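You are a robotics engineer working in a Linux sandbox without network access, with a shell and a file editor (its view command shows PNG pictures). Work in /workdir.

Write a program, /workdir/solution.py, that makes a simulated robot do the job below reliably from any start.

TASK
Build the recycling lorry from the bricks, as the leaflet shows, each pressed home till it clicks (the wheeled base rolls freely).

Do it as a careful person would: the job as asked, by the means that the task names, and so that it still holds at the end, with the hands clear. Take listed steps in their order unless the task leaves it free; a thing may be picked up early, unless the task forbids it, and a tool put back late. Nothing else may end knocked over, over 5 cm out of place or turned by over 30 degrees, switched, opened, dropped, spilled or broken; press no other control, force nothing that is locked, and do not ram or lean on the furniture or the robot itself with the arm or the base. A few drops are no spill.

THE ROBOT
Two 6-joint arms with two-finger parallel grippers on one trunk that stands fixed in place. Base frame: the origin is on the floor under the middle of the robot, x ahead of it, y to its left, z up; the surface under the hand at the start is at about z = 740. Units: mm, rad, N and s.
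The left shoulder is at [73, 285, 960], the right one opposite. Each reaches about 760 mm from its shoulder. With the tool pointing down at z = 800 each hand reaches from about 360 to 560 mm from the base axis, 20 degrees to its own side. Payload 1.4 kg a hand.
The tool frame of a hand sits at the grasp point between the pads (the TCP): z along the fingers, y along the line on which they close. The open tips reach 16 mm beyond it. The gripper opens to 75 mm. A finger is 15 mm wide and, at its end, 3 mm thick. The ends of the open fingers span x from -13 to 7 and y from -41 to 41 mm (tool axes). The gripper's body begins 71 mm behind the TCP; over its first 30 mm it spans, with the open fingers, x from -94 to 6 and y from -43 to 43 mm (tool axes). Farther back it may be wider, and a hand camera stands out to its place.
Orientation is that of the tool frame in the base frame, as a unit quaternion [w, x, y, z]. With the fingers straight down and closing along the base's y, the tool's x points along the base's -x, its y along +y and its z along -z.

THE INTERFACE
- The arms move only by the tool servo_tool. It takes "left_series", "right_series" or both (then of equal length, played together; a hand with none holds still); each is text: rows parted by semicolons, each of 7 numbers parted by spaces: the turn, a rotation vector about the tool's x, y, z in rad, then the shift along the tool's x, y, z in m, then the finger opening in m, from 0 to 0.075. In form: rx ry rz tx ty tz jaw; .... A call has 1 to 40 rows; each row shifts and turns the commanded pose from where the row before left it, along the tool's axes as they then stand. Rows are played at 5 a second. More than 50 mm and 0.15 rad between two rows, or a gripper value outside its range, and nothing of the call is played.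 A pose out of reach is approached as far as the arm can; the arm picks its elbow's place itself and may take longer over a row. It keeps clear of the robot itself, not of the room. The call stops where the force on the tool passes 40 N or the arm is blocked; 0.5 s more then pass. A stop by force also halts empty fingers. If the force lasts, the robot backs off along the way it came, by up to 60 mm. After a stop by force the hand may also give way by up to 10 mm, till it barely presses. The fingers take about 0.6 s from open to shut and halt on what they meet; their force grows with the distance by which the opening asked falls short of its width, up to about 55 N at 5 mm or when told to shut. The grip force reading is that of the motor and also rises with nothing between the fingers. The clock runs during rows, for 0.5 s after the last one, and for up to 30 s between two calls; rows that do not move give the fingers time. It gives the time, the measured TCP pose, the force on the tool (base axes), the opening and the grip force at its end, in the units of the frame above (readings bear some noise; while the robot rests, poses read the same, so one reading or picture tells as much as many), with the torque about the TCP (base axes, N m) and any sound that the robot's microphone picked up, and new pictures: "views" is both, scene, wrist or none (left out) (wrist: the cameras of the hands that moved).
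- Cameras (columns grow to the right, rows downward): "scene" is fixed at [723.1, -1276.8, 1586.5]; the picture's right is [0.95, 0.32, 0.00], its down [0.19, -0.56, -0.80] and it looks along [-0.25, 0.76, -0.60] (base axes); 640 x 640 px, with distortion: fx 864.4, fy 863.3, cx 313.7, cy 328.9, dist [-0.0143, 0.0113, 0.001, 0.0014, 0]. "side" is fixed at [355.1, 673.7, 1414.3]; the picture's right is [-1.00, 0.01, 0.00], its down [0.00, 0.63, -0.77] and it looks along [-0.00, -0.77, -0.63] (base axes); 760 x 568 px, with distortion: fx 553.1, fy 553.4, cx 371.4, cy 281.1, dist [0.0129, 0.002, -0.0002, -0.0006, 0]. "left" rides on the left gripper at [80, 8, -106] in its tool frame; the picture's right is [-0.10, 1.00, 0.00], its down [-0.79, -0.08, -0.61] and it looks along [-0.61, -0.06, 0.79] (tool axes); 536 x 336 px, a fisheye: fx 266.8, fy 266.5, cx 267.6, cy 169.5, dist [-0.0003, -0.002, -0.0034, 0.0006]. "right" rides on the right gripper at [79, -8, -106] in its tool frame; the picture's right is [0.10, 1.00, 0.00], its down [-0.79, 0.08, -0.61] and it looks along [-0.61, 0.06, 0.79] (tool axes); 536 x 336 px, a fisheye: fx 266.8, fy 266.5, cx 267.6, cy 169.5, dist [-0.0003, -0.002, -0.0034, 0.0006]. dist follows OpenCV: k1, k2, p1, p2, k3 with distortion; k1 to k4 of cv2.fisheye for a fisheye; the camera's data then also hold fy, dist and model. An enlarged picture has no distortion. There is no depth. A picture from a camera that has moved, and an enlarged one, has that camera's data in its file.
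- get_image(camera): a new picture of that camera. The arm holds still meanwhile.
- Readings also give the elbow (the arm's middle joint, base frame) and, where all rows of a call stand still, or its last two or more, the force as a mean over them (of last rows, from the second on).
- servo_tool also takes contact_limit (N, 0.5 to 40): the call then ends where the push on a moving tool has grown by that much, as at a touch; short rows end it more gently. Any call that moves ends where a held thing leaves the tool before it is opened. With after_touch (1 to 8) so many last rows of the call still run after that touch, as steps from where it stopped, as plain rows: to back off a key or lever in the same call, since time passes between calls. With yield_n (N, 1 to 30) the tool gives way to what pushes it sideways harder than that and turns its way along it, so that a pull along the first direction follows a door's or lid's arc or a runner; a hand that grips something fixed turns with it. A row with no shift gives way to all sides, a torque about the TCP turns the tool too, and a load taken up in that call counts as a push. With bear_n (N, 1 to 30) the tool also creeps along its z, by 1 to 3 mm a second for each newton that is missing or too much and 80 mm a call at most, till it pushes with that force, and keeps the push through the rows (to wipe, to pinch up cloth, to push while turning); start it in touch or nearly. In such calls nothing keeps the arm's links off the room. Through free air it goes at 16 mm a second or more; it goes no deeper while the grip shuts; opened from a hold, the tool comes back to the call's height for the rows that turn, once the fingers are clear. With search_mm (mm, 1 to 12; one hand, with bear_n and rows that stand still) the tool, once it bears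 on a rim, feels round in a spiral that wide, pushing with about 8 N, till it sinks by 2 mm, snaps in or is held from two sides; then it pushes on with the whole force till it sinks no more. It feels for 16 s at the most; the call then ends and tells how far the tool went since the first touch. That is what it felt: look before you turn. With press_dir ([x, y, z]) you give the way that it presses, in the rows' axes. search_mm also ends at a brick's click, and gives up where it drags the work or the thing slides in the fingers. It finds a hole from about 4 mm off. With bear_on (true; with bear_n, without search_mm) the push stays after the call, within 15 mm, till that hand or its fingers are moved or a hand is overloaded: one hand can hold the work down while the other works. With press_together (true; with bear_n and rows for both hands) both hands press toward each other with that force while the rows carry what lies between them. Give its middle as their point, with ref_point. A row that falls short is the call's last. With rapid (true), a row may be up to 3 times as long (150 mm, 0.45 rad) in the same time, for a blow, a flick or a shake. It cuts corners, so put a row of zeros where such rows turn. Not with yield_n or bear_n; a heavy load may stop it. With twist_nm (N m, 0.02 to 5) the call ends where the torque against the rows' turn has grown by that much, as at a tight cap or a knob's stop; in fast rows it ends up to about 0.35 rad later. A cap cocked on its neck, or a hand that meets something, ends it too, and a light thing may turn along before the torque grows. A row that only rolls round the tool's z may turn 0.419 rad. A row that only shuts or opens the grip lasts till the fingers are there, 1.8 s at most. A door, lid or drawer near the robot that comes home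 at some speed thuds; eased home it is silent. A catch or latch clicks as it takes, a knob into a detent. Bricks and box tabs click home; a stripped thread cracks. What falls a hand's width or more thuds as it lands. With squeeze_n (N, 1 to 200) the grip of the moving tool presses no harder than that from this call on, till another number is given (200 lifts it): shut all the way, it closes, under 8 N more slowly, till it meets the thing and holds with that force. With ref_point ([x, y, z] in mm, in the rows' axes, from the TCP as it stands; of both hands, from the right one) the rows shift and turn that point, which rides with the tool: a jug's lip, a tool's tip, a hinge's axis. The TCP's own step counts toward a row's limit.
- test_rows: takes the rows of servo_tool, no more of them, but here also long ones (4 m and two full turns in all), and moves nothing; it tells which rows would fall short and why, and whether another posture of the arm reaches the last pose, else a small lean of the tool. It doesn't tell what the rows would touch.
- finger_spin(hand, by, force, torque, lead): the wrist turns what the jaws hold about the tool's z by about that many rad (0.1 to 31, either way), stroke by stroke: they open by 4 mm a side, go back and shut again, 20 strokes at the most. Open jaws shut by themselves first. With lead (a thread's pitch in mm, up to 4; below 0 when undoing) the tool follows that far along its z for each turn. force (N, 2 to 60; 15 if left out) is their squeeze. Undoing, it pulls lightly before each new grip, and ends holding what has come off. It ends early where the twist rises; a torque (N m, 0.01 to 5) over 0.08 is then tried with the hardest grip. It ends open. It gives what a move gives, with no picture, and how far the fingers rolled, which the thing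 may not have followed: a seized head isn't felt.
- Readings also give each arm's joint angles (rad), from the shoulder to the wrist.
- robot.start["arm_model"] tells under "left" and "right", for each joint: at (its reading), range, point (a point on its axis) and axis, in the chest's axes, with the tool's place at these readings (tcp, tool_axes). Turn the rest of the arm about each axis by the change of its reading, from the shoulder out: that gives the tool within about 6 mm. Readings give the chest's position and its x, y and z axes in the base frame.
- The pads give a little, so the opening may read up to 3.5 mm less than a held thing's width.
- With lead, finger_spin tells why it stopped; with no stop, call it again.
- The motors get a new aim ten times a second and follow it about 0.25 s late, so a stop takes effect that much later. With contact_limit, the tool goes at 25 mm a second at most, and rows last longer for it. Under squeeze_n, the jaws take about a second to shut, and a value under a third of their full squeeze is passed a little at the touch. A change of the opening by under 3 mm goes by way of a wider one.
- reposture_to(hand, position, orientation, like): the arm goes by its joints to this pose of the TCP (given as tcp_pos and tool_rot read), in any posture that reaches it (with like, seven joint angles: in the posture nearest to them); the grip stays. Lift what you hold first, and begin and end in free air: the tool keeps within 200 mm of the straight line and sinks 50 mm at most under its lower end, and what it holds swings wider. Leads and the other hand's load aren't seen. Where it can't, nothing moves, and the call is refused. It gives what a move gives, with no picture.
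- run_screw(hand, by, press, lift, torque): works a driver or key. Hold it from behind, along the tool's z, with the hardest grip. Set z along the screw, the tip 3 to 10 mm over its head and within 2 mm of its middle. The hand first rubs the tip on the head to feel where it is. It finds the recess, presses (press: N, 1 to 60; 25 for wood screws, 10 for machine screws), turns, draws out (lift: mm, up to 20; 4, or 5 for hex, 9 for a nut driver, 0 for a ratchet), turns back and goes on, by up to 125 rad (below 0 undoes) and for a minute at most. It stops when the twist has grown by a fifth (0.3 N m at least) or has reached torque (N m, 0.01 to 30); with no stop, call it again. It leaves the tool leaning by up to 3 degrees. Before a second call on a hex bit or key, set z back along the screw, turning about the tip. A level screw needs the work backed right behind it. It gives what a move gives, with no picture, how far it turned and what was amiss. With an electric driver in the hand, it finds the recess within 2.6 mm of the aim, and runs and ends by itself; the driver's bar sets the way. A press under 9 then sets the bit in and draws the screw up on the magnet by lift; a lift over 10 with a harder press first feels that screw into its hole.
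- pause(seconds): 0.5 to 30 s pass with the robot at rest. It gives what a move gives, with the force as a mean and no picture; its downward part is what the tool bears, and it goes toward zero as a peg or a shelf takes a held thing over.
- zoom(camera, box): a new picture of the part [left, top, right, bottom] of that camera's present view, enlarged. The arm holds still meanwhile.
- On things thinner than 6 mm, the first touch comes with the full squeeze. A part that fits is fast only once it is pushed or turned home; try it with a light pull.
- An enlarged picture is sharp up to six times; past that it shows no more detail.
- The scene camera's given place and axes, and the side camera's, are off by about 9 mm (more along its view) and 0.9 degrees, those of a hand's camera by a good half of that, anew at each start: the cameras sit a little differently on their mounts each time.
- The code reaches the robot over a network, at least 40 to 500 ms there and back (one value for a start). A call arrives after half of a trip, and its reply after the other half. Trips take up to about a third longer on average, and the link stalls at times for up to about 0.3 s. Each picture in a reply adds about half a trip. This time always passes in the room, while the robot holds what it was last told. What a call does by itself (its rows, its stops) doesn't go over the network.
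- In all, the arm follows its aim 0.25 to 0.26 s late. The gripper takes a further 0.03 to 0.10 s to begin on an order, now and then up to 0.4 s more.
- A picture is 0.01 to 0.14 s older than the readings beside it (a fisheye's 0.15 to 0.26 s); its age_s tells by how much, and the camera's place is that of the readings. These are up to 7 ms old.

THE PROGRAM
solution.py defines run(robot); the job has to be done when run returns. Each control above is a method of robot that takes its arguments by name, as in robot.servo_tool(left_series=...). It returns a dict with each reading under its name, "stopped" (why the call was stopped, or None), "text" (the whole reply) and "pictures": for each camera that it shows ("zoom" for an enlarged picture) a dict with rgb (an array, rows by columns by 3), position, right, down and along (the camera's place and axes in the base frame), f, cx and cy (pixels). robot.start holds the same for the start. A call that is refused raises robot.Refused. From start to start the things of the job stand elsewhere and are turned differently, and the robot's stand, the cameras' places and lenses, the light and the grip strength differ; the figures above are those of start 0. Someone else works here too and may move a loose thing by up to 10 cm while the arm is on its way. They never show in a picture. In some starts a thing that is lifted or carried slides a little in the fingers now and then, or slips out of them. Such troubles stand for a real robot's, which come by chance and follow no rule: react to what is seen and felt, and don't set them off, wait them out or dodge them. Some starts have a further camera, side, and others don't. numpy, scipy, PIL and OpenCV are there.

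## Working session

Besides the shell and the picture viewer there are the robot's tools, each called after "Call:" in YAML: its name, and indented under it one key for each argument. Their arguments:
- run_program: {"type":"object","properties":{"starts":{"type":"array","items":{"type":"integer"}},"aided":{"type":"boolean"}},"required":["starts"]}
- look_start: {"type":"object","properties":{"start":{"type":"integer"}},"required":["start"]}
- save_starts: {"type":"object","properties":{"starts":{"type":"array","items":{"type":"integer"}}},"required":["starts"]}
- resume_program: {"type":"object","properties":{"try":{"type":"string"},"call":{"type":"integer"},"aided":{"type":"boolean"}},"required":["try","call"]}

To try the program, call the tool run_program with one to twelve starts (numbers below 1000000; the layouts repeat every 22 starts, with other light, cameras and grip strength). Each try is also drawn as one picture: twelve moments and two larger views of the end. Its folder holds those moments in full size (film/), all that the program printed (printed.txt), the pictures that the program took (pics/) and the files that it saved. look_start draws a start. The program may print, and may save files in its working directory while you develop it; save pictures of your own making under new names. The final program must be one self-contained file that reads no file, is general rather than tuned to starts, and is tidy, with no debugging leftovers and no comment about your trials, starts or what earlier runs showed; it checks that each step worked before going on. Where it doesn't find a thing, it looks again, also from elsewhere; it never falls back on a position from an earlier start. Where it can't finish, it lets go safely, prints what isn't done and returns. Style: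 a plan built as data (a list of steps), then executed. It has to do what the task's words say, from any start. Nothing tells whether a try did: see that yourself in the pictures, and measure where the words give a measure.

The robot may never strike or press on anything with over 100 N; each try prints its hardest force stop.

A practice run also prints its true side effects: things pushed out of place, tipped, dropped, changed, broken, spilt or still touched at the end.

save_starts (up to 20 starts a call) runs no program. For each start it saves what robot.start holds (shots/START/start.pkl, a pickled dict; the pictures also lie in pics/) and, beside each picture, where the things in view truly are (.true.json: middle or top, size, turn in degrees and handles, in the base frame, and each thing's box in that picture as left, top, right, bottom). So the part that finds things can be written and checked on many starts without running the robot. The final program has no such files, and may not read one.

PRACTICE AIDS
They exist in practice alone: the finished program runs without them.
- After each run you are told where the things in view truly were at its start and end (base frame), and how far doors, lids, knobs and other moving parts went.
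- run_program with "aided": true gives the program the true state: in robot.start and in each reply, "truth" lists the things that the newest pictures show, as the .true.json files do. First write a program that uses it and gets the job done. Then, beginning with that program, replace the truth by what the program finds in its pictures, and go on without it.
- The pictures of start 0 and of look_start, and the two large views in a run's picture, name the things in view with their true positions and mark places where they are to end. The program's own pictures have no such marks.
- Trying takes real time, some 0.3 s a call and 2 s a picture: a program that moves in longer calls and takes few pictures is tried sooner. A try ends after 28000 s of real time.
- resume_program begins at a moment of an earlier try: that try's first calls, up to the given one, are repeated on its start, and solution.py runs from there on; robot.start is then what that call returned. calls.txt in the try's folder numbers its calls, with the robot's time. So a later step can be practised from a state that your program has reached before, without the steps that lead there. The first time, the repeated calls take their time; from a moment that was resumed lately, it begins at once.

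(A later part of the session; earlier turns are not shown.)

```bash
cd /workdir && cat src/a_geom.py src/b_shapes.py src/c_view.py src/d_chain.py
```

```text
"""Builds the recycling lorry of the leaflet from loose bricks."""
import itertools
import re

import cv2
import numpy as np
from scipy.spatial.transform import Rotation


# ------------------------------------------------------------------ geometry (mm, rad)

X, Y, Z = np.eye(3)
DEG = np.pi / 180


def turn(vector):
    return cv2.Rodrigues(np.asarray(vector, float))[0]


def turn_of(matrix):
    return Rotation.from_matrix(matrix).as_rotvec()


def pose(place=(0, 0, 0), axes=None):
    frame = np.eye(4)
    frame[:3, 3] = place
    if axes is not None:
        frame[:3, :3] = axes
    return frame


def flat(x, y, z, yaw=0.0):
    return pose((x, y, z), turn(Z * yaw))


def inverse(frame):
    return pose(-frame[:3, :3].T @ frame[:3, 3], frame[:3, :3].T)


def apply(frame, points):
    return np.asarray(points, float) @ frame[:3, :3].T + frame[:3, 3]


def shifted(frame, offset):
    return pose(frame[:3, 3] + offset, frame[:3, :3])


def nudged(frame, step):
    """The frame after a shift (step[:3]) and a turn (step[3:]) along its own axes."""
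    return frame @ pose(step[:3], turn(step[3:]))


def difference(start, end):
    """The step for nudged() that leads from one frame to another."""
    relative = inverse(start) @ end
    return np.r_[relative[:3, 3], turn_of(relative[:3, :3])]


def yaw_of(frame):
    return np.arctan2(frame[1, 0], frame[0, 0])


def tilt_of(frame):
    return np.arccos(np.clip(frame[2, 2], -1, 1))


def wrap(angle, period=2 * np.pi):
    return (angle + period / 2) % period - period / 2


def length(vector):
    return np.linalg.norm(vector, axis=-1)


def unit(vector):
    return vector / (length(vector)[..., None] + 1e-12)


# ------------------------------------------------------------------ shapes of the parts

PITCH, PLAY, BEVEL = 16.0, 0.25, 0.15
BRICK, PLATE = 19.2, 6.4
STUD_HEIGHT, STUD_OUTER, STUD_INNER = 4.15, 4.6, 2.92
BASE_DECK, BASE_BELLY = 32.0, 21.7


class Body:
    """Convex solids and hollow studs, with points along their edges."""

    def __init__(self, edges, solids, studs):
        self.edges = edges  # a row holds a point, its tangent and the normals of two faces
        self.solids = solids  # each an array of planes: n . x + d <= 0 inside
        self.studs = studs  # the middle of each stud's foot

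    def moved(self, frame):
        axes, place = frame[:3, :3], frame[:3, 3]
        edges = self.edges @ axes.T
        edges[:, 0] += place
        solids = [np.c_[s[:, :3] @ axes.T, s[:, 3] - s[:, :3] @ axes.T @ place]
                  for s in self.solids]
        return Body(edges, solids, apply(frame, self.studs))

    def topped(self, other):
        """This body with another set on top of it, less the studs which that covers."""
        def free(points):
            planes = other.solids[0]
            return (points @ planes[:, :3].T + planes[:, 3]).max(axis=1) > -0.5

        return Body(np.r_[self.edges[free(self.edges[:, 0])], other.edges], self.solids + other.solids,
                    np.r_[self.studs[free(self.studs + 2 * Z)], other.studs])

    def hides(self, points, eye, margin=-0.25):
        """Which points the solids, grown by the margin, hide from the eye."""
        hidden = np.zeros(len(points), bool)
        for planes in self.solids:
            here = points @ planes[:, :3].T + planes[:, 3] - margin
            rise = (eye - points) @ planes[:, :3].T
            cut = -here / np.where(np.abs(rise) < 1e-9, 1e-9, rise)
            enter = np.where(rise <= -1e-9, cut, 0).max(axis=1)
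            leave = np.where(rise > -1e-9, cut, 1).min(axis=1)
            hidden |= enter < leave
        return hidden

    def visible(self, edges, eye):
        """Those of its edge points that an eye at this place sees."""
        sight = eye - edges[:, 0]
        facing = np.einsum('nij,nj->ni', edges[:, 2:], unit(sight)).max(axis=1) > 0.05
        edges, sight = edges[facing], sight[facing]
        points = edges[:, 0]
        hidden = self.hides(points, eye)
        if len(self.studs):
            climb = self.studs[:, 2] + STUD_HEIGHT - points[:, 2:]
            near = (climb > 0.5) & (climb < 30)
            for drop in (0.0, STUD_HEIGHT / 2):
                share = np.maximum(climb - drop, 0) / np.maximum(sight[:, 2:], 1e-3)
                dx = points[:, :1] + share * sight[:, :1] - self.studs[:, 0]
                dy = points[:, 1:2] + share * sight[:, 1:2] - self.studs[:, 1]
                hidden |= (near & (dx * dx + dy * dy < (STUD_OUTER + 0.3) ** 2)).any(axis=1)
        return edges[~hidden]


def prism(profile, width, studs=(), spacing=1.6):
    """A profile in x and z (anticlockwise), drawn out along y, with studs on top."""
    corners = np.array([(x, 0, z) for x, z in profile], float)
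    sides = np.roll(corners, -1, axis=0) - corners
    normals = np.cross(Y, unit(sides))
    edges = []

    def line(start, end, first, second):
        count = max(2, int(length(end - start) / spacing))
        for share in (np.arange(count) + 0.5) / count:
            edges.append([start + share * (end - start), unit(end - start), first, second])

    half = Y * width / 2
    for k, corner in enumerate(corners):
        line(corner - half, corner + half, normals[k - 1], normals[k])
        for sign in (-1, 1):
            line(corner + sign * half, corner + sides[k] + sign * half, normals[k], sign * Y)
    studs = np.array([(x, y, corners[:, 2].max()) for x, y in studs]).reshape(-1, 3)
    for stud, angle in itertools.product(studs, np.arange(12) * np.pi / 6):
        for radius, phase in ((STUD_OUTER, 0), (STUD_INNER, np.pi / 12)):
            out = np.array([np.cos(angle + phase), np.sin(angle + phase), 0])
            edges.append([stud + radius * out + Z * STUD_HEIGHT, np.cross(Z, out), Z, Z])
    planes = np.c_[normals, -(normals * corners).sum(axis=1)]
    planes = np.r_[planes, [[0, 1, 0, -width / 2], [0, -1, 0, -width / 2]]]
    return Body(np.array(edges), [planes], studs)


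def block(rows, height, bottom=0.0, studded=True):
    """A part three studs wide; its origin is under its middle, its y runs across the lorry."""
    half = rows * PITCH / 2 - PLAY
    studs = [((r - (rows - 1) / 2) * PITCH, c * PITCH) for r in range(rows) for c in (-1, 0, 1)]
    low, high = bottom + BEVEL, height - BEVEL
    return prism([(-half, low), (half, low), (half, high), (-half, high)],
                 3 * PITCH - 2 * PLAY, studs if studded else ())


def slope():
    half, high = PITCH - PLAY, BRICK - BEVEL
    return prism([(-half, BEVEL), (half, BEVEL), (half, high), (0.6, high), (-half, 6.6)],
                 3 * PITCH - 2 * PLAY, [(PITCH / 2, c * PITCH) for c in (-1, 0, 1)])


SHAPES = {'brick': block(2, BRICK), 'plate': block(2, PLATE), 'bar': block(1, BRICK),
          'tile': block(2, PLATE, studded=False), 'slope': slope(),
          'base': block(12, BASE_DECK, BASE_BELLY)}
SIZES = {'brick': (32, 48, BRICK), 'plate': (32, 48, PLATE), 'tile': (32, 48, PLATE),
         'slope': (32, 48, BRICK), 'bar': (16, 48, BRICK), 'base': (192, 48, BASE_DECK)}
TRACK = 76.0  # the base's width over its wheels
CORNERS = np.array(list(itertools.product((-0.5, 0.5), (-0.5, 0.5), (0, 1))))


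def middle_of(shape, frame):
    return apply(frame, Z * SIZES[shape][2] / 2)


# ------------------------------------------------------------------ fitting a shape to a picture

def edge_field(rgb, blur, valid=None):
    """Per pixel: the edge's direction as a doubled angle, and its strength over the grain."""
    smooth = cv2.GaussianBlur(np.sqrt(rgb.astype(np.float32) + 16) * 20, (0, 0), blur)
    gx, gy = (cv2.Scharr(smooth, cv2.CV_32F, k, 1 - k) for k in (1, 0))
    xx, yy, xy = ((a * b) @ np.ones(3, np.float32) for a, b in ((gx, gx), (gy, gy), (gx, gy)))
    sample = (xx + yy)[::4, ::4]
    if valid is not None and valid[::4, ::4].any():
        sample = sample[valid[::4, ::4]]
    grain = np.percentile(sample, 35) + 300 / blur ** 2
    return np.dstack([xx - yy, 2 * xy, xx + yy]) / np.float32(grain)


class View:
    """An enlarged picture of a hand camera. All poses here are in the camera's frame."""

    def __init__(self, picture):
        self.rgb = np.ascontiguousarray(picture['rgb'])
        self.focal = float(picture['f'])
        self.centre = np.array([picture['cx'], picture['cy']], float) - 0.5
        self.size = np.array(self.rgb.shape[1::-1])
        self.screens = []  # bodies that may stand before what is looked at
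        self._fields = {}

    def project(self, points):
        return self.centre + self.focal * points[..., :2] / np.maximum(points[..., 2:], 1.0)

    def rays(self, pixels):
        pixels = np.asarray(pixels, float)
        return np.concatenate([(pixels - self.centre) / self.focal,
                               np.ones(pixels.shape[:-1] + (1,))], axis=-1)

    def field(self, blur):
        if blur not in self._fields:
            self._fields[blur] = edge_field(self.rgb, blur)
        return self._fields[blur]

    def coarse(self, shrink):
        """The directions of the edges in a picture that is so many times smaller."""
        if ('coarse', shrink) not in self._fields:
            field = self.field(1.0 if shrink < 3 else 2.0)
            field = cv2.GaussianBlur(field[..., :2] / (field[..., 2:] + 25), (0, 0), 0.6 * shrink)
            self._fields['coarse', shrink] = np.ascontiguousarray(field[::shrink, ::shrink])
        return self._fields['coarse', shrink]

    def outline(self, body, frame):
        """The body's visible edge points, their pixels and the edges' normals in the picture."""
        points = apply(frame, body.edges[:, 0])
        pixels = self.project(points)
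        inside = ((pixels > 4) & (pixels < self.size - 5)).all(axis=1) & (points[:, 2] > 20)
        edges = body.visible(body.edges[inside], inverse(frame)[:3, 3])
        for screen, margin in self.screens:
            edges = edges[~screen.hides(apply(frame, edges[:, 0]), np.zeros(3), margin)]
        return (edges, *self.trace(edges, frame))

    def trace(self, edges, frame):
        pixels = self.project(apply(frame, edges[:, 0]))
        along = unit(self.project(apply(frame, edges[:, 0] + 0.1 * edges[:, 1])) - pixels)
        return pixels, along[:, ::-1] * [1, -1]

    def across(self, pixels, normals, offsets, blur):
        """Edge strength along each normal, counting only edges that run the model's way."""
        spots = (pixels[:, None] + offsets[:, None] * normals[:, None]).astype(np.float32)
        found = cv2.remap(self.field(blur), spots, None, cv2.INTER_LINEAR)
        doubled = np.c_[normals[:, 0] ** 2 - normals[:, 1] ** 2, 2 * normals.prod(axis=1)]
        agreement = (found[..., :2] * doubled[:, None]).sum(axis=2) / (found[..., 2] + 1e-6)
        return np.sqrt(found[..., 2]) * np.clip(agreement, 0, 1) ** 2

    def matches(self, pixels, normals, reach, blur):
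        """For each point the offset to the best edge near it, and how clear that edge is."""
        step = max(0.7, blur * 0.7)
        offsets = np.arange(-np.ceil(2 * reach / step) - 1, np.ceil(2 * reach / step) + 2) * step
        strength = self.across(pixels, normals, offsets, blur)
        left, middle, right = strength[:, :-2], strength[:, 1:-1], strength[:, 2:]
        clear = np.where((middle > left) & (middle >= right), middle ** 2 / (middle ** 2 + 16), 0)
        best = (clear * np.sqrt(middle) * np.exp(-0.5 * (offsets[1:-1] / reach) ** 2)).argmax(axis=1)
        rows = np.arange(len(best))
        left, middle, right = left[rows, best], middle[rows, best], right[rows, best]
        fine = np.clip((right - left) / (2 * (2 * middle - left - right) + 1e-6), -0.5, 0.5)
        return offsets[best + 1] + fine * step, clear[rows, best]

    def fit(self, body, frame, reach=2.0, prior=None):
        """Moves the body till its edges lie on the picture's; reach is the first error in mm.

        A prior is a pose with the spread of its six steps. Returns the pose and its score."""
        scale = self.focal / frame[2, 3]
        finest = max(1.2, 0.22 * scale)
        reach = max(reach * scale, finest)
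        stages = np.geomspace(reach, finest, 2 + int(2.2 * np.log(reach / finest)))
        for reach in (*stages, finest):
            edges, pixels, normals = self.outline(body, frame)
            if len(edges) < 20:
                return frame, 0.0
            offsets, clear = self.matches(pixels, normals, reach, 1.0 if reach < 6 else 2.0)
            targets = pixels + offsets[:, None] * normals
            for _ in range(3):
                points = apply(frame, edges[:, 0])
                misses = ((targets - self.project(points)) * normals).sum(axis=1)
                pull = np.c_[normals, -(normals * points[:, :2]).sum(axis=1) / points[:, 2]]
                pull = (pull * self.focal / points[:, 2:]) @ frame[:3, :3]
                slopes = np.c_[pull, np.cross(edges[:, 0], pull)]
                weights = clear / (1 + (2 * misses / reach) ** 2) ** 2 / reach ** 2
                normal = (slopes.T * weights) @ slopes + np.diag([0.05] * 3 + [30.0] * 3)
                push = (slopes.T * weights) @ misses
                if prior is not None:
                    stiffness = 1 / np.square(prior[1])
                    normal += np.diag(stiffness)
                    push += stiffness * difference(frame, prior[0])
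                frame = nudged(frame, np.linalg.solve(normal, push))
        return frame, self.score(body, frame)

    def support(self, body, frame):
        """The visible edge points, and for each how well the picture bears it out (0 to 1)."""
        edges, pixels, normals = self.outline(body, frame)
        if len(edges) < 20:
            return edges, np.zeros(len(edges))
        reach = max(1.2, 0.22 * self.focal / frame[2, 3])
        offsets, clear = self.matches(pixels, normals, reach, 1.0)
        return edges, clear * np.exp(-0.5 * (offsets / reach) ** 2)

    def score(self, body, frame):
        borne = self.support(body, frame)[1]
        return float(borne.sum() / max(len(borne), 40))

    def slide(self, body, frame, radius, keep=3):
        """The best places for the body within a radius (mm), shifted square to the line of sight."""
        scale = self.focal / frame[2, 3]
        _, pixels, normals = self.outline(body, frame)
        if len(pixels) < 20:
            return []
        shrink = int(np.clip(round(scale * 0.7), 1, 6))
        span = int(radius * scale / shrink) + 1
        cells = np.round(pixels / shrink).astype(int)
        low = cells.min(axis=0)
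        pattern = np.zeros((*(cells.max(axis=0) - low + 1)[::-1], 2), np.float32)
        doubled = np.c_[normals[:, 0] ** 2 - normals[:, 1] ** 2, 2 * normals.prod(axis=1)]
        np.add.at(pattern, tuple((cells - low).T[::-1]), doubled / len(cells))
        padded = cv2.copyMakeBorder(self.coarse(shrink), span, span + 1, span, span + 1, 0)
        window = padded[low[1]:low[1] + pattern.shape[0] + 2 * span,
                        low[0]:low[0] + pattern.shape[1] + 2 * span]
        scores = cv2.matchTemplate(window, pattern, cv2.TM_CCORR)
        rows, columns = np.nonzero(scores == cv2.dilate(scores, np.ones((5, 5))))
        places = []
        for k in np.argsort(-scores[rows, columns])[:keep]:
            offset = (np.array([columns[k], rows[k], span]) - span) * shrink / scale
            places.append((scores[rows[k], columns[k]], shifted(frame, offset)))
        return places

    def find(self, body, guesses, radius, reach=2.0, spread=None, tries=4):
        """The best fit of the body near any of the guessed poses, and its score."""
        places = [place for guess in guesses for place in self.slide(body, guess, radius)]
        places.sort(key=lambda place: -place[0])
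        fits = [self.fit(body, frame, reach, None if spread is None else (frame, spread))
                for _, frame in places[:tries]]
        return max(fits, key=lambda fit: fit[1], default=(guesses[0], 0.0))

    def scan(self, body, frame, spans):
        """Tries a long body at shifts along its own axes and turns about its z, up to the spans.

        Gives the merit and the pose of each of the best few."""
        edges, pixels, normals = self.outline(body, frame)
        if len(edges) < 20:
            return []
        depths = apply(frame, edges[:, 0])[:, 2]
        chosen = np.searchsorted(np.cumsum(depths ** -2), np.linspace(0, (depths ** -2).sum(), 352)[1:-1])
        points, normals = edges[chosen, 0], normals[chosen]
        doubled = np.c_[normals[:, 0] ** 2 - normals[:, 1] ** 2, 2 * normals.prod(axis=1)]
        counts = np.ceil(np.divide(spans, (1.0, 1.2, 1.6, 1.6 * DEG))).astype(int)
        ranges = [np.linspace(-span, span, 2 * count + 1) for span, count in zip(spans, counts)]
        shifts = np.array(list(itertools.product(*ranges[:3]))) @ frame[:3, :3].T
        shrink = int(np.clip(round(0.7 * self.focal / depths[chosen].mean()), 1, 6))
        pivot, found = pose(points.mean(axis=0)), []
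        for yaw in ranges[3]:
            turned = frame @ pivot @ flat(0, 0, 0, yaw) @ inverse(pivot)
            spots = self.project(np.float32(apply(turned, points)) + np.float32(shifts)[:, None]) / shrink
            merits = cv2.remap(self.coarse(shrink), np.float32(spots), None, cv2.INTER_LINEAR)
            merits = merits.reshape(len(shifts), -1) @ np.float32(doubled).ravel() / len(points)
            for _ in range(2):
                best = merits.argmax()
                found.append((merits[best], shifted(turned, shifts[best])))
                merits[abs((shifts - shifts[best]) @ frame[:3, 0]) < 1.9] = -1
        return sorted(found, key=lambda place: -place[0])

    def track(self, body, frame, spans):
        """The best fit of a long body within the spans of a guess, and its score."""
        best = (frame, 0.0)
        for _, start in self.scan(body, frame, spans)[:4]:
            best = max(best, self.fit(body, start, 1.2), key=lambda fit: fit[1])
            if best[1] > 0.76:
                break
        return best


# ------------------------------------------------------------------ an arm's joints

JOINTS = [0, 1, 3, 4, 5, 6]  # the entries of the readings that belong to real joints


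class Chain:
    """The kinematics of one arm: a swivel, three joints in one upright plane, and a wrist."""

    def __init__(self, model, chest):
        self.rest = np.array(model['at'])[JOINTS]
        self.limits = np.array(model['range'])[JOINTS]
        points = np.array(model['point'])[JOINTS] + chest
        swivel, pitch, _, _, side, roll = unit(np.array(model['axis'])[JOINTS])
        side = unit(side - pitch * (side @ pitch))
        roll = unit(roll - side * (roll @ side))
        points[4:] = points[5] + roll * ((points[4] - points[5]) @ roll)
        self.foot, self.outward = points[0], np.cross(pitch, Z)
        self.points = points - np.outer((points - self.foot) @ pitch, pitch)
        self.axes = np.array([swivel, pitch, pitch, pitch, side, roll])
        axes = Rotation.from_matrix(np.array(model['tool_axes']).T).as_matrix()
        self.tool = pose(np.array(model['tcp']) + chest, axes)

    def links(self, angles):
        """The tool's pose, and a point and the direction of each joint's axis."""
        frame, points, axes = np.eye(4), [], []
        for change, point, axis in zip(angles - self.rest, self.points, self.axes):
            points.append(apply(frame, point))
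            axes.append(frame[:3, :3] @ axis)
            spin = turn(axis * change)
            frame = frame @ pose(point - spin @ point, spin)
        return frame @ self.tool, np.array(points), np.array(axes)

    def jacobian(self, angles, place):
        """How a place that rides with the tool shifts and turns with each joint."""
        _, points, axes = self.links(angles)
        return np.r_[np.cross(axes, place - points).T, axes.T]

    def solve(self, tools):
        """The joint angles nearest to one pose or many, and the room (rad) left to a limit."""
        moves = np.reshape(tools, (-1, 4, 4)) @ inverse(self.tool)
        wrist = moves[:, :3, :3] @ self.points[5] + moves[:, :3, 3] - self.foot
        swivel = np.angle((wrist[:, 0] + 1j * wrist[:, 1]) / complex(*self.outward[:2]))
        spin = Rotation.from_rotvec(np.outer(-swivel, Z)) * Rotation.from_matrix(moves[:, :3, :3])
        pitch, side, roll = spin.as_davenport(self.axes[3:], 'intrinsic').T
        joints = (self.points - self.foot) @ (self.outward + 1j * Z)
        upper, fore, drop = np.diff(joints[1:5])
        span = length(wrist[:, :2]) + 1j * wrist[:, 2] - drop * np.exp(-1j * pitch) - joints[1]
        cosine = (abs(span) ** 2 - abs(upper) ** 2 - abs(fore) ** 2) / (2 * abs(upper * fore))
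        bend = np.arccos(np.clip(cosine, -1, 1))
        elbow = np.maximum(bend, 0.2) + np.angle(fore / upper)
        shoulder = np.angle((upper + fore * np.exp(-1j * elbow)) / span)
        angles = self.rest + np.c_[swivel * self.axes[0, 2], shoulder, elbow,
                                   pitch - shoulder - elbow, side, roll]
        angles = wrap(angles - self.limits.mean(axis=1)) + self.limits.mean(axis=1)
        room = np.minimum(angles - self.limits[:, 0], self.limits[:, 1] - angles).min(axis=1)
        room = np.minimum(room, 0.5 * (bend - 0.2))
        return (angles, room) if np.ndim(tools) == 3 else (angles[0], room[0])
```

```bash
cd /workdir && cat src/e_arm.py src/f_spot.py
```

```text
# ------------------------------------------------------------------ an arm, its hand and its camera

STIFFNESS = np.array([80, 80, 80, 10, 10, 10]) * 1e3  # N mm per rad of each joint
DEAD_BAND = np.array([11, 18, -18, 14, 10, 12]) / 1e3  # rad in which friction holds each joint
TIP = np.array([3.0, 0.0, 16.0])  # the point between the fingertips, in the tool's frame
WIDE = 75.0
DOWN = np.diag([-1.0, 1.0, -1.0])


class Trouble(Exception):
    """A step did not work out."""


class Missing(Trouble):
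    """A thing is not where it was thought to be."""


def hand_pose(tip, yaw=0.0, lean=0.0, roll=0.0):
    """The tool with its fingertips at a place, heading along yaw and leaning out that way."""
    axes = turn(Z * yaw) @ turn(X * roll) @ turn(-Y * lean) @ DOWN
    return pose(np.asarray(tip) - axes @ TIP, axes)


def hand_points(opening):
    """Points on the fingers, the gripper's body and the camera, in the tool's frame."""
    points = []
    for z, thickness in ((16, 3), (7, 4.5), (-2, 6), (-12, 8), (-25, 11), (-38, 14)):
        for x in np.linspace(z - 17, 6.5, 2 + (16 - z) // 16):
            points += [(x, side * (opening / 2 + out), z) for side in (-1, 1) for out in (0, thickness)]
    points += itertools.product((-94, -60, -27, 6), (-43, -15, 15, 43), (-52,))
    points += itertools.product((-94, 6), (-60, 60), (-100,))
    points += itertools.product((73, 87, 101), (-22, 0, 22), (-107, -135))
    return np.array(points, float)


def finger_screens(opening):
    """The fingers and the gripper's body as solids in the tool's frame, to mask them in pictures."""
    solids = [[(1, 0, 0, -6.5), (0, 0, 1, -16), (-1, 0, 1, -17), (0, 0, -1, -75),
               (0, -side, 0, opening / 2), (0, side, 0.22, -opening / 2 - 6.5)] for side in (-1, 1)]
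    solids.append([(1, 0, 0, -8), (0, 0, 1, 66), (0, 1, 0, -65), (0, -1, 0, -65),
                   (-1, 0, 0, -95), (0, 0, -1, -100)])
    solids = [planes / length(planes[:, :3])[:, None] for planes in np.array(solids, float)]
    return Body(np.zeros((0, 4, 3)), solids, np.zeros((0, 3)))


def camera_pose(picture):
    axes = np.c_[picture['right'], picture['down'], picture['along']]
    return pose(picture['position'], Rotation.from_matrix(axes).as_matrix())


class Arm:
    """Moves one arm in true poses; `errors` tells how they differ from its readings."""

    def __init__(self, robot, side):
        self.robot, self.side = robot, side
        self.chain = Chain(robot.start['arm_model'][side], np.array(robot.start['chest position']))
        self.sign = np.sign(self.chain.foot[1])
        self.errors = np.zeros(21)  # the mount's shift and turn, joint offsets, play, camera's turn
        self.sight = np.zeros(3)  # how far the camera sits from its given place
        self.jaw, self.trims = WIDE, 0
        self.sounds = []  # the clicks of parts that went home and the pops of those that came loose
        self.command = self._reading(robot.start)
        self._take(robot.start)
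        self.lens = robot.start['pictures'][side]
        self.mount = inverse(self.command) @ camera_pose(self.lens)
        self._map_sight()

    def _reading(self, reply):
        w, x, y, z = reply[self.side + '_tool_rot']
        return pose(reply[self.side + '_tcp_pos'], Rotation.from_quat([x, y, z, w]).as_matrix())

    def _take(self, reply):
        self.reading = self._reading(reply)
        self.angles, self.aim = self.chain.solve(np.array([self.reading, self.command]))[0]
        self.strain = np.tanh((self.aim - self.angles) / 0.003)
        self.opening = reply[self.side + '_opening']
        self.force = np.array(reply[self.side + '_contact_force'])
        self.torque = np.array(reply[self.side + '_torque'])

    def _felt_command(self):
        """The commanded pose as the motors' effort tells it."""
        jacobian = self.chain.jacobian(self.angles, self.reading[:3, 3])
        effort = jacobian.T @ np.r_[self.force, 1e3 * self.torque]
        return self.chain.links(self.angles - effort / STIFFNESS)[0]

    def _listen(self, reply):
        for line in re.findall('heard: .*', reply['text']):
            self.sounds += re.findall('click|pop', line)

    # ---- true poses and joint readings

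    @property
    def base(self):
        foot = pose(self.chain.foot)
        return nudged(foot, self.errors[:6]) @ inverse(foot)

    @property
    def eye(self):
        """The camera's pose in the tool's frame."""
        return pose(TIP, turn(self.errors[18:])) @ pose(self.sight - TIP) @ self.mount

    @property
    def tool(self):
        return self.tool_at(self.angles, self.strain)

    @property
    def camera(self):
        return self.tool @ self.eye

    @property
    def aimed(self):
        return self.tool_at(self.aim)

    def tool_at(self, angles, strain=0.0):
        return self.base @ self.chain.links(angles + self.errors[6:12] + self.errors[12:18] * strain)[0]

    def solve(self, tools):
        angles, room = self.chain.solve(inverse(self.base) @ tools)
        return angles - self.errors[6:12], room

    def heading(self, place):
        """The direction from the shoulder to a place."""
        return np.arctan2(*(place - self.chain.foot)[1::-1])

    # ---- moving

    def _rows(self, aims, command):
        """The rows that lead through the joint aims, and the commanded pose after each."""
        rows, commands = [], []
        for angles in aims:
            goal = self.chain.links(np.clip(angles, *(self.chain.limits + [0.01, -0.01]).T))[0]
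            step = difference(command, goal)
            for left in range(int(max(length(step[:3]) / 48, length(step[3:]) / 0.145)) + 1, 0, -1):
                step = difference(command, goal) / left
                step = np.r_[step[:3].round(1), step[3:].round(4)]
                command = nudged(command, step)
                rows.append(' '.join(f'{v:.4f}' for v in (*step[3:], *step[:3] / 1e3, self.jaw / 1e3)))
                commands.append(command)
        return rows, commands

    def play(self, aims, jaw=None):
        """Plays joint aims, one a row."""
        self.jaw = self.jaw if jaw is None else float(np.clip(jaw, 0, WIDE))
        rows, commands = self._rows(aims, self.command)
        for first in range(0, len(rows), 40):
            reply = self.robot.servo_tool(**{self.side + '_series': ';'.join(rows[first:first + 40])})
            if notes(reply['text']): note('    robot:', notes(reply['text']))  #DBG
            self._listen(reply)
            self.command = commands[:first + 40][-1]
            self._take(reply)
            felt = self._felt_command()
            _felt.append(np.r_[self.sign, self.jaw, difference(self.command, felt), difference(self.command, self.reading)])  #DBG
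            halted = reply['stopped'] or ('out of reach' in reply['text'] and 'out of reach')
            if halted or length(felt[:3, 3] - self.command[:3, 3]) > 25:
                note('    reset', sd(difference(self.command, felt)))  #DBG
                self.command, self.trims = felt, 0
                self._take(reply)
                raise Trouble(f'the {self.side} arm stopped: {halted or "it lost its aim"}')

    def allows(self, aims):
        """Whether the robot can take these joint aims without meeting itself."""
        command, rows = self.command, []
        for angles in aims:
            goal = self.chain.links(angles)[0]
            step, command = difference(command, goal), goal
            rows.append(' '.join(f'{v:.5f}' for v in (*step[3:], *step[:3] / 1e3, self.jaw / 1e3)))
        return 'fall short' not in self.robot.test_rows(**{self.side + '_series': ';'.join(rows)})['text']

    def swing(self, start, end):
        """Poses along the way between two poses on which all joints turn evenly."""
        first, last = self.solve(np.array([start, end]))[0]
        count = int(max(np.abs(last - first) / [0.09, 0.11, 0.11, 0.13, 0.13, 0.13])) + 1
        return [self.tool_at(first + (last - first) * k / count) for k in range(count + 1)]

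    def swaying(self, tools, swings):
        """Joint aims along a path that swing about it, by so many dead bands in each row.

        The swings keep the joints slipping, so that their friction leaves no offset."""
        signs = (-1) ** np.arange(len(tools))
        return list(self.solve(np.array(tools))[0] + np.outer(swings * signs, DEAD_BAND))

    def easing(self, tool, drop=0.0):
        """Joint aims that sink onto a pose and then swing about it less and less."""
        heights = drop * np.linspace(1, 0, 1 + int(np.ceil(drop / 8)))[1:] ** 1.5
        swings = np.r_[np.full(len(heights), 1.3), np.linspace(1.4, 0, 14)]
        return self.swaying([shifted(tool, Z * z) for z in (*heights, *[0] * 14)], swings)

    def trim(self):
        """After easing in free air: takes up what lies between the command and the readings."""
        self.trims += 1
        share = max(1 / (self.trims + 0.5), 0.1)
        note('    trim', sd(difference(self.command, self.reading)))  #DBG
        self.command = nudged(self.command, share * difference(self.command, self.reading))
        self.aim = self.chain.solve(self.command)[0]

    def pushing(self, angles, force, place):
        """The aim at which the arm, held at these angles, puts this force on that place."""
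        jacobian = self.chain.jacobian(angles + self.errors[6:12], apply(inverse(self.base), place))
        return angles + jacobian[:3].T @ force / STIFFNESS

    # ---- looking

    def pixel(self, points):
        """Where points in the camera's frame lie in its whole fisheye picture."""
        off_axis = np.arctan2(length(points[..., :2]), points[..., 2])[..., None]
        off_axis = off_axis * np.polyval([*self.lens['dist'][::-1], 1], off_axis ** 2)
        focal = [self.lens['f'], self.lens['fy']]
        return off_axis * unit(points[..., :2]) * focal + [self.lens['cx'], self.lens['cy']]

    def _map_sight(self):
        """Notes for every fourth pixel how far (rad) it is from the open hand or the picture's rim."""
        rows, columns = np.indices(np.array(self.lens['rgb'].shape[:2]) // 4) * 4 + 2
        spokes = (np.dstack([columns, rows]).reshape(-1, 2) - [self.lens['cx'], self.lens['cy']]) / self.lens['f']
        rays = np.c_[unit(spokes) * np.sin(length(spokes))[:, None], np.cos(length(spokes))]
        free = ~finger_screens(WIDE).hides(apply(self.eye, 400 * rays), self.eye[:3, 3], 2.0)
        free = (free & (rays[:, 2] > 0.5)).reshape(rows.shape).astype(np.uint8)
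        self._sight_map = cv2.distanceTransform(np.pad(free, 1), cv2.DIST_L2, 5) * 4 / self.lens['f']

    def sees(self, points):
        """For points in the camera's frame: the radius (mm) about each that the open hand leaves in view."""
        cells = np.clip(self.pixel(points) // 4 + 1, 0, np.array(self._sight_map.shape[::-1]) - 1).astype(int)
        return self._sight_map[cells[..., 1], cells[..., 0]] * length(points)

    def look(self, place, radius):
        """An enlarged picture of a ball about a true place."""
        point = apply(inverse(self.camera), place)
        size = np.array(self.lens['rgb'].shape[1::-1])
        half = round(min(self.lens['f'] * np.arctan2(radius, length(point)), size[1] / 2))
        middle = np.clip(self.pixel(point), half, size - half).round()
        box = [int(v) for v in (*(middle - half), *(middle + half))]
        reply = self.robot.zoom(camera=self.side, box=box)
        if 'heard' in reply['text']: note('    zoom:', notes(reply['text']))  #DBG
        self._listen(reply)
        picture = reply['pictures']['zoom']
        view = View(picture)
        view.arm, view.strain = self, self.strain
        view.angles = self.chain.solve(camera_pose(picture) @ inverse(self.mount))[0]
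        view.screens.append((finger_screens(self.opening).moved(inverse(self.eye)), 1.5))
        return view

    def camera_of(self, view):
        return self.tool_at(view.angles, view.strain) @ self.eye

    def look_at_tips(self):
        return self.look(apply(self.tool, TIP), 55)

    def fit_tips(self, views):
        """Sets the camera's place from the open fingertips, which are dark in every view."""
        greys = [cv2.GaussianBlur(view.rgb.max(axis=2).astype(np.float32), (0, 0), 1) for view in views]
        grey = np.max([grey / np.percentile(grey, 70) for grey in greys], axis=0)
        _, labels, stats, _ = cv2.connectedComponentsWithStats((grey < 0.55).astype(np.uint8))
        dark = np.argwhere((labels > 0) & (stats[labels, cv2.CC_STAT_AREA] > 3000))[:, ::-1]
        view, tool, rays = views[0], inverse(self.eye), []
        for side in (-1, 1):
            tip = np.array([6.0, side * (self.opening / 2 + 1.2), 16.0])
            expected = view.project(apply(tool, tip))
            onward = unit(expected - view.project(apply(tool, tip - [6, 0, 8])))
            pixels = dark[length(dark - expected) < 110]
            if not len(pixels):
                return False
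            ahead = pixels @ onward
            end = pixels[ahead > ahead.max() - 5].mean(axis=0)
            rays.append(view.rays(end + onward * (ahead.max() - end @ onward)))
        span = tool[:3, 1] * (self.opening + 2.4)
        ends = np.linalg.lstsq(np.c_[-rays[0], rays[1]], span, rcond=None)[0][:, None] * rays
        sight = self.sight + [6, 0, 16] - apply(self.eye, ends.mean(axis=0))
        if length(ends[1] - ends[0] - span) > 2.0 or length(sight) > 20:
            return False
        self.sight = sight
        self._map_sight()
        return True


# ------------------------------------------------------------------ spotting things in a whole picture

TABLE, BOARD = 740.0, 749.0  # the heights of the two surfaces
AREA = np.array([[120, -820], [760, 520]])  # the part of the room in which things are sought


class Overview:
    """A hand camera's whole picture, to be redrawn from above."""

    def __init__(self, arm):
        self.arm, self.angles, self.strain = arm, arm.angles, arm.strain
        self.rgb = arm.robot.get_image(camera=arm.side)['pictures'][arm.side]['rgb']

    def from_above(self, low, high, level, scale=4):
        """The picture on a level between two corners (rows run along y), and where it is valid.

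        It has so many pixels to 4 mm."""
        cells, camera = (np.subtract(high, low) // 4).astype(int), self.arm.camera_of(self)
        xs, ys = np.meshgrid(*(low[k] + 1.5 + 4 * np.arange(cells[k]) for k in (0, 1)))
        points = np.dstack([xs, ys, np.full(xs.shape, level)])
        seen = apply(inverse(camera), points)
        valid = (self.arm.sees(seen) > 0) & (unit(camera[:3, 3] - points)[..., 2] > 0.5)
        pixels = cv2.resize(self.arm.pixel(seen).astype(np.float32), tuple(cells * scale))
        valid = cv2.resize(valid.astype(np.float32), tuple(cells * scale)) > 0.5
        return cv2.remap(self.rgb, pixels, None, cv2.INTER_CUBIC), valid

    def hints(self, middle, radius):
        """Places that look like a part or like the base: strength, kind, place and yaw."""
        level = BOARD + 13
        eye = self.arm.camera_of(self)[:3, 3]
        low, high = np.clip([middle[:2] - radius, middle[:2] + radius], *AREA).round()
        if (high - low).min() < 80:
            return []
        rgb, valid = self.from_above(low, high, level)
        field = edge_field(rgb, 1.0, valid)
        field = field[..., :2] / (field[..., 2:] + 40) * valid[..., None]
        offsets = np.mgrid[-7:8, -7:8][::-1]
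        spokes = offsets[0] + 1j * offsets[1]
        ring = np.exp(-0.5 * (abs(spokes) - 4.0) ** 2 / 1.2) * np.exp(2j * np.angle(spokes))
        ring /= abs(ring).sum()
        studs = cv2.filter2D(field[..., 0], -1, ring.real) + cv2.filter2D(field[..., 1], -1, ring.imag)
        studs = cv2.dilate(studs, np.ones((3, 3)))
        maps = np.dstack([cv2.GaussianBlur(field, (0, 0), 0.8), studs, length(field)])[::2, ::2]
        deck = (eye[2] - level) / (eye[2] - BOARD - BASE_DECK - STUD_HEIGHT)
        found = []
        for kind, scores, yaws in match_outlines(np.ascontiguousarray(maps), deck):
            peaks = (scores == cv2.dilate(scores, np.ones((17, 17)))) & (scores > 0.2)
            for row, column in np.argwhere(peaks):
                place = np.r_[low + [2 * column, 2 * row], level]
                if kind == 'base':
                    place = eye + (place - eye) / deck
                found.append((scores[row, column], kind, place, yaws[row, column]))
        return sorted(found, key=lambda hint: -hint[0])


def match_outlines(maps, deck):
    """For small parts and for the base: the best match at each cell (2 mm) and its yaw."""
    height, width = maps.shape[:2]
    best = {kind: np.zeros((2, height, width), np.float32) for kind in ('part', 'base')}

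    def at(image, dx, dy):
        return np.roll(image, (-round(dy / 2), -round(dx / 2)), axis=(0, 1))

    for yaw in np.arange(30) * np.pi / 30:
        cosine, sine = np.cos(yaw), np.sin(yaw)
        spin = np.array([[cosine, sine], [-sine, cosine]])
        size = np.ceil(abs(spin) @ [width, height]).astype(int)
        warp = np.c_[spin, size / 2 - spin @ [width / 2, height / 2]]
        turned = cv2.warpAffine(maps, warp, tuple(size))
        across = turned[..., 0] * np.float32(np.cos(2 * yaw)) + turned[..., 1] * np.float32(np.sin(2 * yaw))
        long = np.sqrt(np.maximum(cv2.blur(across, (1, 21)), 0))
        studs = turned[..., 2]
        row = studs + at(studs, 0, PITCH) + at(studs, 0, -PITCH)
        scores = []
        for half, pattern in ((16, (at(row, 8, 0) + at(row, -8, 0)) / 6), (8.6, row / 4)):
            short = np.sqrt(np.maximum(cv2.blur(-across, (int(half) - 1, 1)), 0))
            sides = (at(long, half, 0) + at(long, -half, 0)) * (at(short, 0, 24) + at(short, 0, -24))
            scores.append(sides / 4 + pattern)
            if half == 16:
                plain = np.clip(1 - cv2.blur(turned[..., 3], (9, 17)) / 0.12, 0, 1)
                scores[-1] += 0.7 * plain * sides / 4
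        row = studs + at(studs, 0, PITCH * deck) + at(studs, 0, -PITCH * deck)
        lattice = sum(at(row, (k - 5.5) * PITCH * deck, 0) for k in range(12)) / 36
        for kind, score in (('part', np.maximum(*scores)), ('base', lattice)):
            score = cv2.warpAffine(score, warp, (width, height), flags=cv2.INTER_LINEAR | cv2.WARP_INVERSE_MAP)
            better = score > best[kind][0]
            best[kind][0][better], best[kind][1][better] = score[better], yaw
    return [(kind, *found) for kind, found in best.items()]
```

```bash
cd /workdir && cat src/g_identify.py src/h_world.py
```

```text
# ------------------------------------------------------------------ telling what a thing is

HALF_TURN = flat(0, 0, 0, np.pi)
UPRIGHT, ON_SIDE = [np.zeros(3)], [Y * np.pi / 2, -Y * np.pi / 2]
STANCES = {'brick': UPRIGHT, 'plate': UPRIGHT, 'tile': UPRIGHT, 'base': UPRIGHT,
           'slope': [np.zeros(3), Z * np.pi], 'bar': UPRIGHT + ON_SIDE}
ANY_WAY = STANCES['slope'] + ON_SIDE + [X * np.pi / 2, -X * np.pi / 2, Y * np.pi]
COLOURS = {'green': (18, 110, 48), 'red': (178, 24, 14), 'yellow': (205, 142, 12),
           'blue': (12, 62, 135), 'light blue': (105, 152, 188), 'white': (215, 208, 195),
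           'black': (10, 9, 9), 'purple': (90, 42, 125), 'brown': (95, 54, 22),
           'orange': (228, 110, 24), 'grey': (158, 154, 154)}
ONLY_COLOUR = {'plate': 'white', 'tile': 'grey', 'slope': 'orange', 'bar': 'orange'}


def evidence(view, body, frame):
    """How much more of a body's outline the picture bears out than chance would."""
    return float((view.support(body, frame)[1] - 0.33).sum())


def shapes_for(view, place):
    """The shapes that the colour at a hint allows."""
    pixel = view.project(apply(inverse(view.arm.camera_of(view)), place))
    patch = cv2.getRectSubPix(view.rgb, (61, 61), tuple(np.clip(pixel, 0, view.size).tolist()))
    red, green, blue = patch.reshape(-1, 3).T + 4.0
    shapes = ['brick']
    if np.mean((blue < 0.6 * red) & (green > 0.25 * red) & (green < 0.75 * red) & (red > 60)) > 0.2:
        shapes += ['slope', 'bar']
    if np.mean((patch.min(axis=2) > 0.65 * patch.max(axis=2)).ravel() & (green > 45)) > 0.4:
        shapes += ['tile', 'plate']
    return shapes


def identify(view, place, yaw, stances):
    """The evidence, score, shape and pose (camera frame) of the best explanation for a hint."""
    camera = view.arm.camera_of(view)
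    eye, fits = camera[:3, 3], []
    for shape, stance in ((shape, stance) for shape in stances for stance in stances[shape]):
        body, size, guesses = SHAPES[shape], np.array(SIZES[shape]), []
        height = abs(turn(stance)[2]) @ size
        top = eye + (place - eye) * (BOARD - 2 + height - eye[2]) / (place[2] - eye[2])
        for heading in [yaw] if shape == 'base' else [yaw, yaw + np.pi / 2]:
            for spin, tilt in ((0, 0 * X), (1, 0 * X), (-1, 0 * X), (0, X), (0, -X), (0, Y), (0, -Y)):
                wobble = np.arctan2(8 if tilt.any() else 4, size.max() / 2 + 4)
                axes = turn(Z * (heading + spin * wobble)) @ turn(tilt * wobble) @ turn(stance)
                guess = inverse(camera) @ pose(top - Z * height / 2, axes) @ pose(-Z * size[2] / 2)
                guesses += view.slide(body, guess, 15, 2)
        guesses.sort(key=lambda guess: -guess[0])
        for _, frame in guesses[:4 if len(stances[shape]) == 1 else 2]:
            frame, score = view.fit(body, frame, 2.5)
            if 0.45 < score < 0.75:
                frame, score = view.fit(body, frame, 1.5)
            fits.append((evidence(view, body, frame), score, shape, frame))
            if score > 0.78:
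                break
    return max(fits, key=lambda fit: fit[0], default=(0.0, 0.0, None, None))


def best_slot(view, body, frame, margin=0.0):
    """Studs repeat, so a fit of the base may be some studs out: tries the places beside it."""
    for _ in range(4):
        fits = [view.fit(body, frame @ pose(shift * PITCH), 1.0)[0] for shift in (0 * X, X, -X, Y, -Y)]
        weights = np.array([evidence(view, body, fit) for fit in fits])
        if margin: note('    slots', (weights - weights[0]).round(), round(weights[0]))  #DBG
        best = np.argmax(weights + margin * np.eye(5)[0])
        frame = fits[best]
        if best == 0:
            break
    return frame, view.score(body, frame)


def tint(view, shape, frame):
    """The colour of the side of a part that faces upward."""
    size, up = np.array(SIZES[shape]), (view.arm.camera_of(view) @ frame)[2, :3]
    shares = np.array(list(itertools.product(np.linspace(-0.38, 0.38, 7), repeat=3)))
    shares[:, abs(up).argmax()] = 0.4 * np.sign(up[abs(up).argmax()])
    points = apply(frame, (shares + Z / 2) * size)
    pixels = np.clip(view.project(points).round().astype(int), 0, view.size - 1)
    keep = ~view.screens[0][0].hides(points, np.zeros(3), 1.5)
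    pixels = pixels[keep] if keep.any() else pixels
    return np.median(view.rgb[pixels[:, 1], pixels[:, 0]], axis=0)


def unlikeness(seen, colour):
    """How badly a colour, lit more or less brightly and with some gloss, explains a tint."""
    reference = np.array(COLOURS[colour], float)
    noise = 5 + 0.045 * seen.max()
    slopes = np.r_[np.c_[reference, np.ones(3)] / noise, [[1 / 0.18, 0], [0, 1 / 25]]]
    misses = np.r_[(seen - reference) / noise, 0, 0.3]
    misses -= slopes @ np.linalg.lstsq(slopes, misses, rcond=None)[0]
    return misses @ misses


# ------------------------------------------------------------------ the things and where they lie

ERROR_SPREAD = np.r_[8, 5, 5, 0.01, 0.025, 0.012, [0.02] * 6, [0.002] * 6, [0.005] * 3]


class Thing:
    """A part or the base, with the sightings of it since it last moved."""

    def __init__(self, shape, frame):
        self.shape, self.frame, self.body = shape, frame, SHAPES[shape]
        self.sightings, self.tints, self.weight = [], [], 0.0
        self.load = []  # for the base: the shape and seat of each part on it

    @property
    def middle(self):
        return middle_of(self.shape, self.frame)

    @property
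    def corners(self):
        return apply(self.frame, CORNERS * SIZES[self.shape])

    @property
    def upright(self):
        return self.frame[2, 2] > 0.8

    @property
    def colour(self):
        if self.shape != 'brick':
            return ONLY_COLOUR.get(self.shape, 'dark grey')
        return min((colour for colour in COLOURS if colour not in ('orange', 'grey')),
                   key=lambda colour: sum(np.log1p(unlikeness(seen, colour)) for seen in self.tints))

    def resting(self):
        """A frame under its middle whose z is the thing's most upward axis, and its sizes in that."""
        up = self.frame[2, :3]
        z = np.eye(3)[abs(up).argmax()] * np.sign(up[abs(up).argmax()])
        y = Z if z[1] else Y
        axes = np.c_[np.cross(y, z), y, z]
        size = abs(axes.T) @ SIZES[self.shape]
        return pose(self.middle, self.frame[:3, :3] @ axes) @ pose(-Z * size[2] / 2), size

    def boxes(self):
        """Upright boxes that hold it: x, y, yaw, half length, half width and top."""
        frame, size = self.resting()
        yaw, studs = yaw_of(frame), STUD_HEIGHT * (self.shape != 'tile')
        grow = abs(frame[:2, 2] @ frame[:2, :2]) * size[2] / 2 + studs * (not self.upright) * X[:2]
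        boxes = [(*self.middle[:2], yaw, *(size[:2] / 2 + grow), self.corners[:, 2].max() + studs * self.upright)]
        if self.shape == 'base':
            for end in (-1, 1):
                x, y, top = apply(frame, [end * 80, 0, BASE_DECK])
                boxes.append((x, y, yaw, 18, TRACK / 2, top))
        for shape, seat in self.load:
            boxes += Thing(shape, self.frame @ seat).boxes()
        return boxes

    def like(self, frame):
        """Of the two ways round that look the same, the one nearer to this thing's pose."""
        flipped = self.shape != 'slope' and frame[:3, 1] @ self.frame[:3, 1] < 0
        return frame @ HALF_TURN if flipped else frame

    def sighted(self, view, seen):
        camera = view.arm.camera_of(view)
        seen = inverse(camera) @ self.like(camera @ seen)
        ray = seen[:3, :3].T @ unit(seen[:3, 3])
        vague = length(seen[:3, 3]) / 300 * (1.6 if self.shape in ('tile', 'bar') else 1.0)
        weight = np.eye(6) / (0.007 + 0.007 * vague) ** 2
        weight[:3, :3] = np.linalg.inv(np.eye(3) * 1.4 ** 2 + np.outer(ray, ray) * (1.5 * vague ** 2) ** 2)
        self.sightings.append((view.arm, view.angles, view.strain, seen, weight))


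def error_slopes(arm, angles, strain, frame):
    """How a pose that the camera sees shifts and turns, along its own axes, with each error."""
    tool, points, axes = arm.chain.links(angles + arm.errors[6:12] + arm.errors[12:18] * strain)
    base = arm.base
    tool, points, axes = base @ tool, apply(base, points), axes @ base[:3, :3].T
    points = np.r_[[arm.chain.foot] * 3, points, points, [apply(tool, TIP)] * 3]
    axes = np.r_[np.eye(3), axes, axes * strain[:, None], tool[:3, :3].T]
    twists = np.r_[np.eye(3, 6), np.c_[np.cross(axes, frame[:3, 3] - points), axes]]
    return np.r_[frame[:3, :3].T @ twists[:, :3].T, frame[:3, :3].T @ twists[:, 3:].T]


def calibrate(arms, things, doubts):
    """Sets the arms' errors and the things' poses so that all sightings agree.

    Most things lie flat on the board; doubts say, round by round, how far off they may seem."""
    columns = {arm: slice(21 * k, 21 * k + 21) for k, arm in enumerate(arms)}
    for doubt in doubts:
        normal = np.diag(np.tile(1 / ERROR_SPREAD ** 2, len(arms)))
        push = -normal @ np.concatenate([arm.errors for arm in arms])
        blocks = []
        for thing in things:
            own, cross, pull = np.eye(6) * 1e-6, np.zeros((len(push), 6)), np.zeros(6)
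            for arm, angles, strain, seen, weight in thing.sightings:
                frame = arm.tool_at(angles, strain) @ arm.eye @ seen
                miss, slopes = difference(thing.frame, frame), error_slopes(arm, angles, strain, frame)
                weight = weight / (1 + miss @ weight @ miss / (12 * doubt ** 2))
                normal[columns[arm], columns[arm]] += slopes.T @ weight @ slopes
                push[columns[arm]] -= slopes.T @ weight @ miss
                cross[columns[arm]] -= slopes.T @ weight
                own += weight
                pull += weight @ miss
            up = thing.frame[2, :3]
            if up[2] > 0.9 and thing.sightings:
                miss = np.array([thing.frame[2, 3] - BOARD, -up[1], up[0]])
                spread = np.array([1.3, 0.012, 0.012]) * doubt
                stiffness = 9 / spread ** 2 / (1 + ((miss / spread) ** 2).sum() / 3) ** 2
                own[2:5, 2:5] += np.diag(stiffness)
                pull[2:5] += stiffness * miss * [-1, 1, 1]
            own = np.linalg.inv(own)
            normal -= cross @ own @ cross.T
            push -= cross @ own @ pull
            blocks.append((own, cross, pull))
        step = np.linalg.solve(normal, push)
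        for arm in arms:
            arm.errors = arm.errors + step[columns[arm]]
        for thing, (own, cross, pull) in zip(things, blocks):
            thing.frame = nudged(thing.frame, own @ (pull - cross.T @ step))


def box_gap(points, box):
    """The distance from points to an upright box that reaches down to the table (below 0 inside)."""
    x, y, yaw, half_x, half_y, top = box
    local = (points - [x, y, top]) @ turn(Z * yaw)
    over = np.concatenate([abs(local[..., :2]) - [half_x, half_y], local[..., 2:]], axis=-1)
    return length(np.maximum(over, 0)) + np.minimum(over.max(axis=-1), 0)


class World:
    """What is known of the things, and of the board with its green mat."""

    def __init__(self, arms):
        self.arms = arms
        self.things, self.former, self.overviews = [], [], []
        self.mat = None  # a box, as in Thing.boxes
        self.near, self.far = 200.0, 460.0  # the mat's ends along x; cautious till it is seen

    @property
    def base(self):
        return max((t for t in self.things if t.shape == 'base'), key=lambda t: t.weight, default=None)

    def calibrate(self, doubts=(1,)):
        calibrate(self.arms, [thing for thing in self.things + self.former if thing.sightings], doubts)

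    def moved(self, thing, frame):
        """Keeps a thing's old sightings for the calibration, and puts it elsewhere."""
        if len(thing.sightings) > 1:
            self.former.append(Thing(thing.shape, thing.frame))
            self.former[-1].sightings = thing.sightings
        thing.frame, thing.sightings = frame, []

    def add(self, view, shape, seen, weight, colour):
        """Takes in a sighting, as of a known thing if one like it lies there."""
        frame = view.arm.camera_of(view) @ seen
        gate = 20 if view.arm.errors.any() else 45
        alike = [t for t in self.things if t.shape == shape and length(t.frame[:3, 3] - frame[:3, 3]) < gate
                 and length(difference(t.frame, t.like(frame))[3:]) < 0.17]
        thing = min(alike, key=lambda t: length(t.frame[:3, 3] - frame[:3, 3]), default=None)
        if thing is None:
            thing = Thing(shape, frame)
            self.things.append(thing)
        thing.sighted(view, seen)
        thing.tints.append(colour)
        thing.weight += weight

    def likely(self):
        """The things that lie where a thing can, without those that overlap a better founded one."""
        kept = []
        for thing in sorted(self.things, key=lambda t: (t is not self.base, -t.weight)):
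            place = np.r_[thing.middle[:2], TABLE]
            if (TABLE - 7 < thing.corners[:, 2].min() < BOARD + 6 and place[0] < self.far + 25
                    and all(box_gap(place, other.boxes()[0]) > 3 for other in kept)
                    and (thing.shape != 'base' or thing is self.base)):
                kept.append(thing)
        return kept

    def find_mat(self):
        """Finds the mat as the dull green patch in all overviews."""
        green = seen = 0
        for overview in self.overviews:
            rgb, valid = overview.from_above(*AREA, BOARD, 1)
            red, middle, blue = (rgb + 1.0).transpose(2, 0, 1)
            excess = 1 - (red + blue) / (2 * middle)
            green += valid & (excess > 0.09) & (excess < 0.4) & (abs(red - blue) < 0.35 * middle) & (middle > 45)
            seen += valid
        mask = cv2.morphologyEx((green > 0.45 * seen).astype(np.uint8), cv2.MORPH_OPEN, np.ones((5, 5)))
        count, labels, stats, _ = cv2.connectedComponentsWithStats(mask)
        large = [k for k in range(1, count) if stats[k, cv2.CC_STAT_AREA] > 150]
        if large:
            cells = np.argwhere(np.isin(labels, large))[:, ::-1] * 4 + AREA[0] + 1.5
            (x, y), size, yaw = cv2.minAreaRect(cells.astype(np.float32))
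            size = size if abs(wrap(yaw, 180)) < 45 else size[::-1]
            self.mat = (x, y, wrap(yaw, 90) * DEG, size[0] / 2, size[1] / 2, BOARD)
            self.near, self.far = cells[:, 0].min(), max(cells[:, 0].max(), 460.0)

    # ---- room to move

    def on_mat(self, points):
        """How far inside the mat's edge points lie, seen from above."""
        return -box_gap(points * [1, 1, 0], self.mat)

    def ground(self, points):
        x, y, yaw, half_x, half_y, top = self.mat
        board = (x - 14 * np.cos(yaw), y - 14 * np.sin(yaw), yaw, half_x + 18, half_y + 4, top)
        return np.where(box_gap(points * [1, 1, 0], board) < 0, BOARD, TABLE)

    def beyond(self, points):
        """How far points reach toward the leaflet, which leans back behind the board."""
        return points[..., 0] - (self.far + 25 + 0.5 * (points[..., 2] - TABLE))

    def obstacles(self, without=()):
        """The boxes of the things, and that of the bins which stand left of the robot."""
        bins = (self.near - 350, 740, 0, 300, 300, 910)
        return [bins] + [box for thing in self.things if thing not in without for box in thing.boxes()]

    def gap(self, points, without=()):
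        """For each set of points (the last axis but one) its least distance from anything, up to 40 mm."""
        gap = np.minimum(-0.9 * self.beyond(points), 40)
        for box in self.obstacles(without):
            close = (points[..., 2] < box[5] + 40) & (abs(points[..., 1] - box[1]) < max(box[3:5]) * 1.5 + 40)
            gap[close] = np.minimum(gap[close], box_gap(points[close], box))
        return gap.min(axis=-1)

    def lift(self, points, without=(), margin=28.0):
        """For each set of points how far it must rise to pass over everything near it."""
        floor = np.full(points.shape[:-1], BOARD)
        for box in self.obstacles(without):
            floor = np.where(box_gap(points * [1, 1, 0], box) < 25, np.maximum(floor, box[5]), floor)
        return np.maximum(floor + margin - points[..., 2], 0).max(axis=-1)
```

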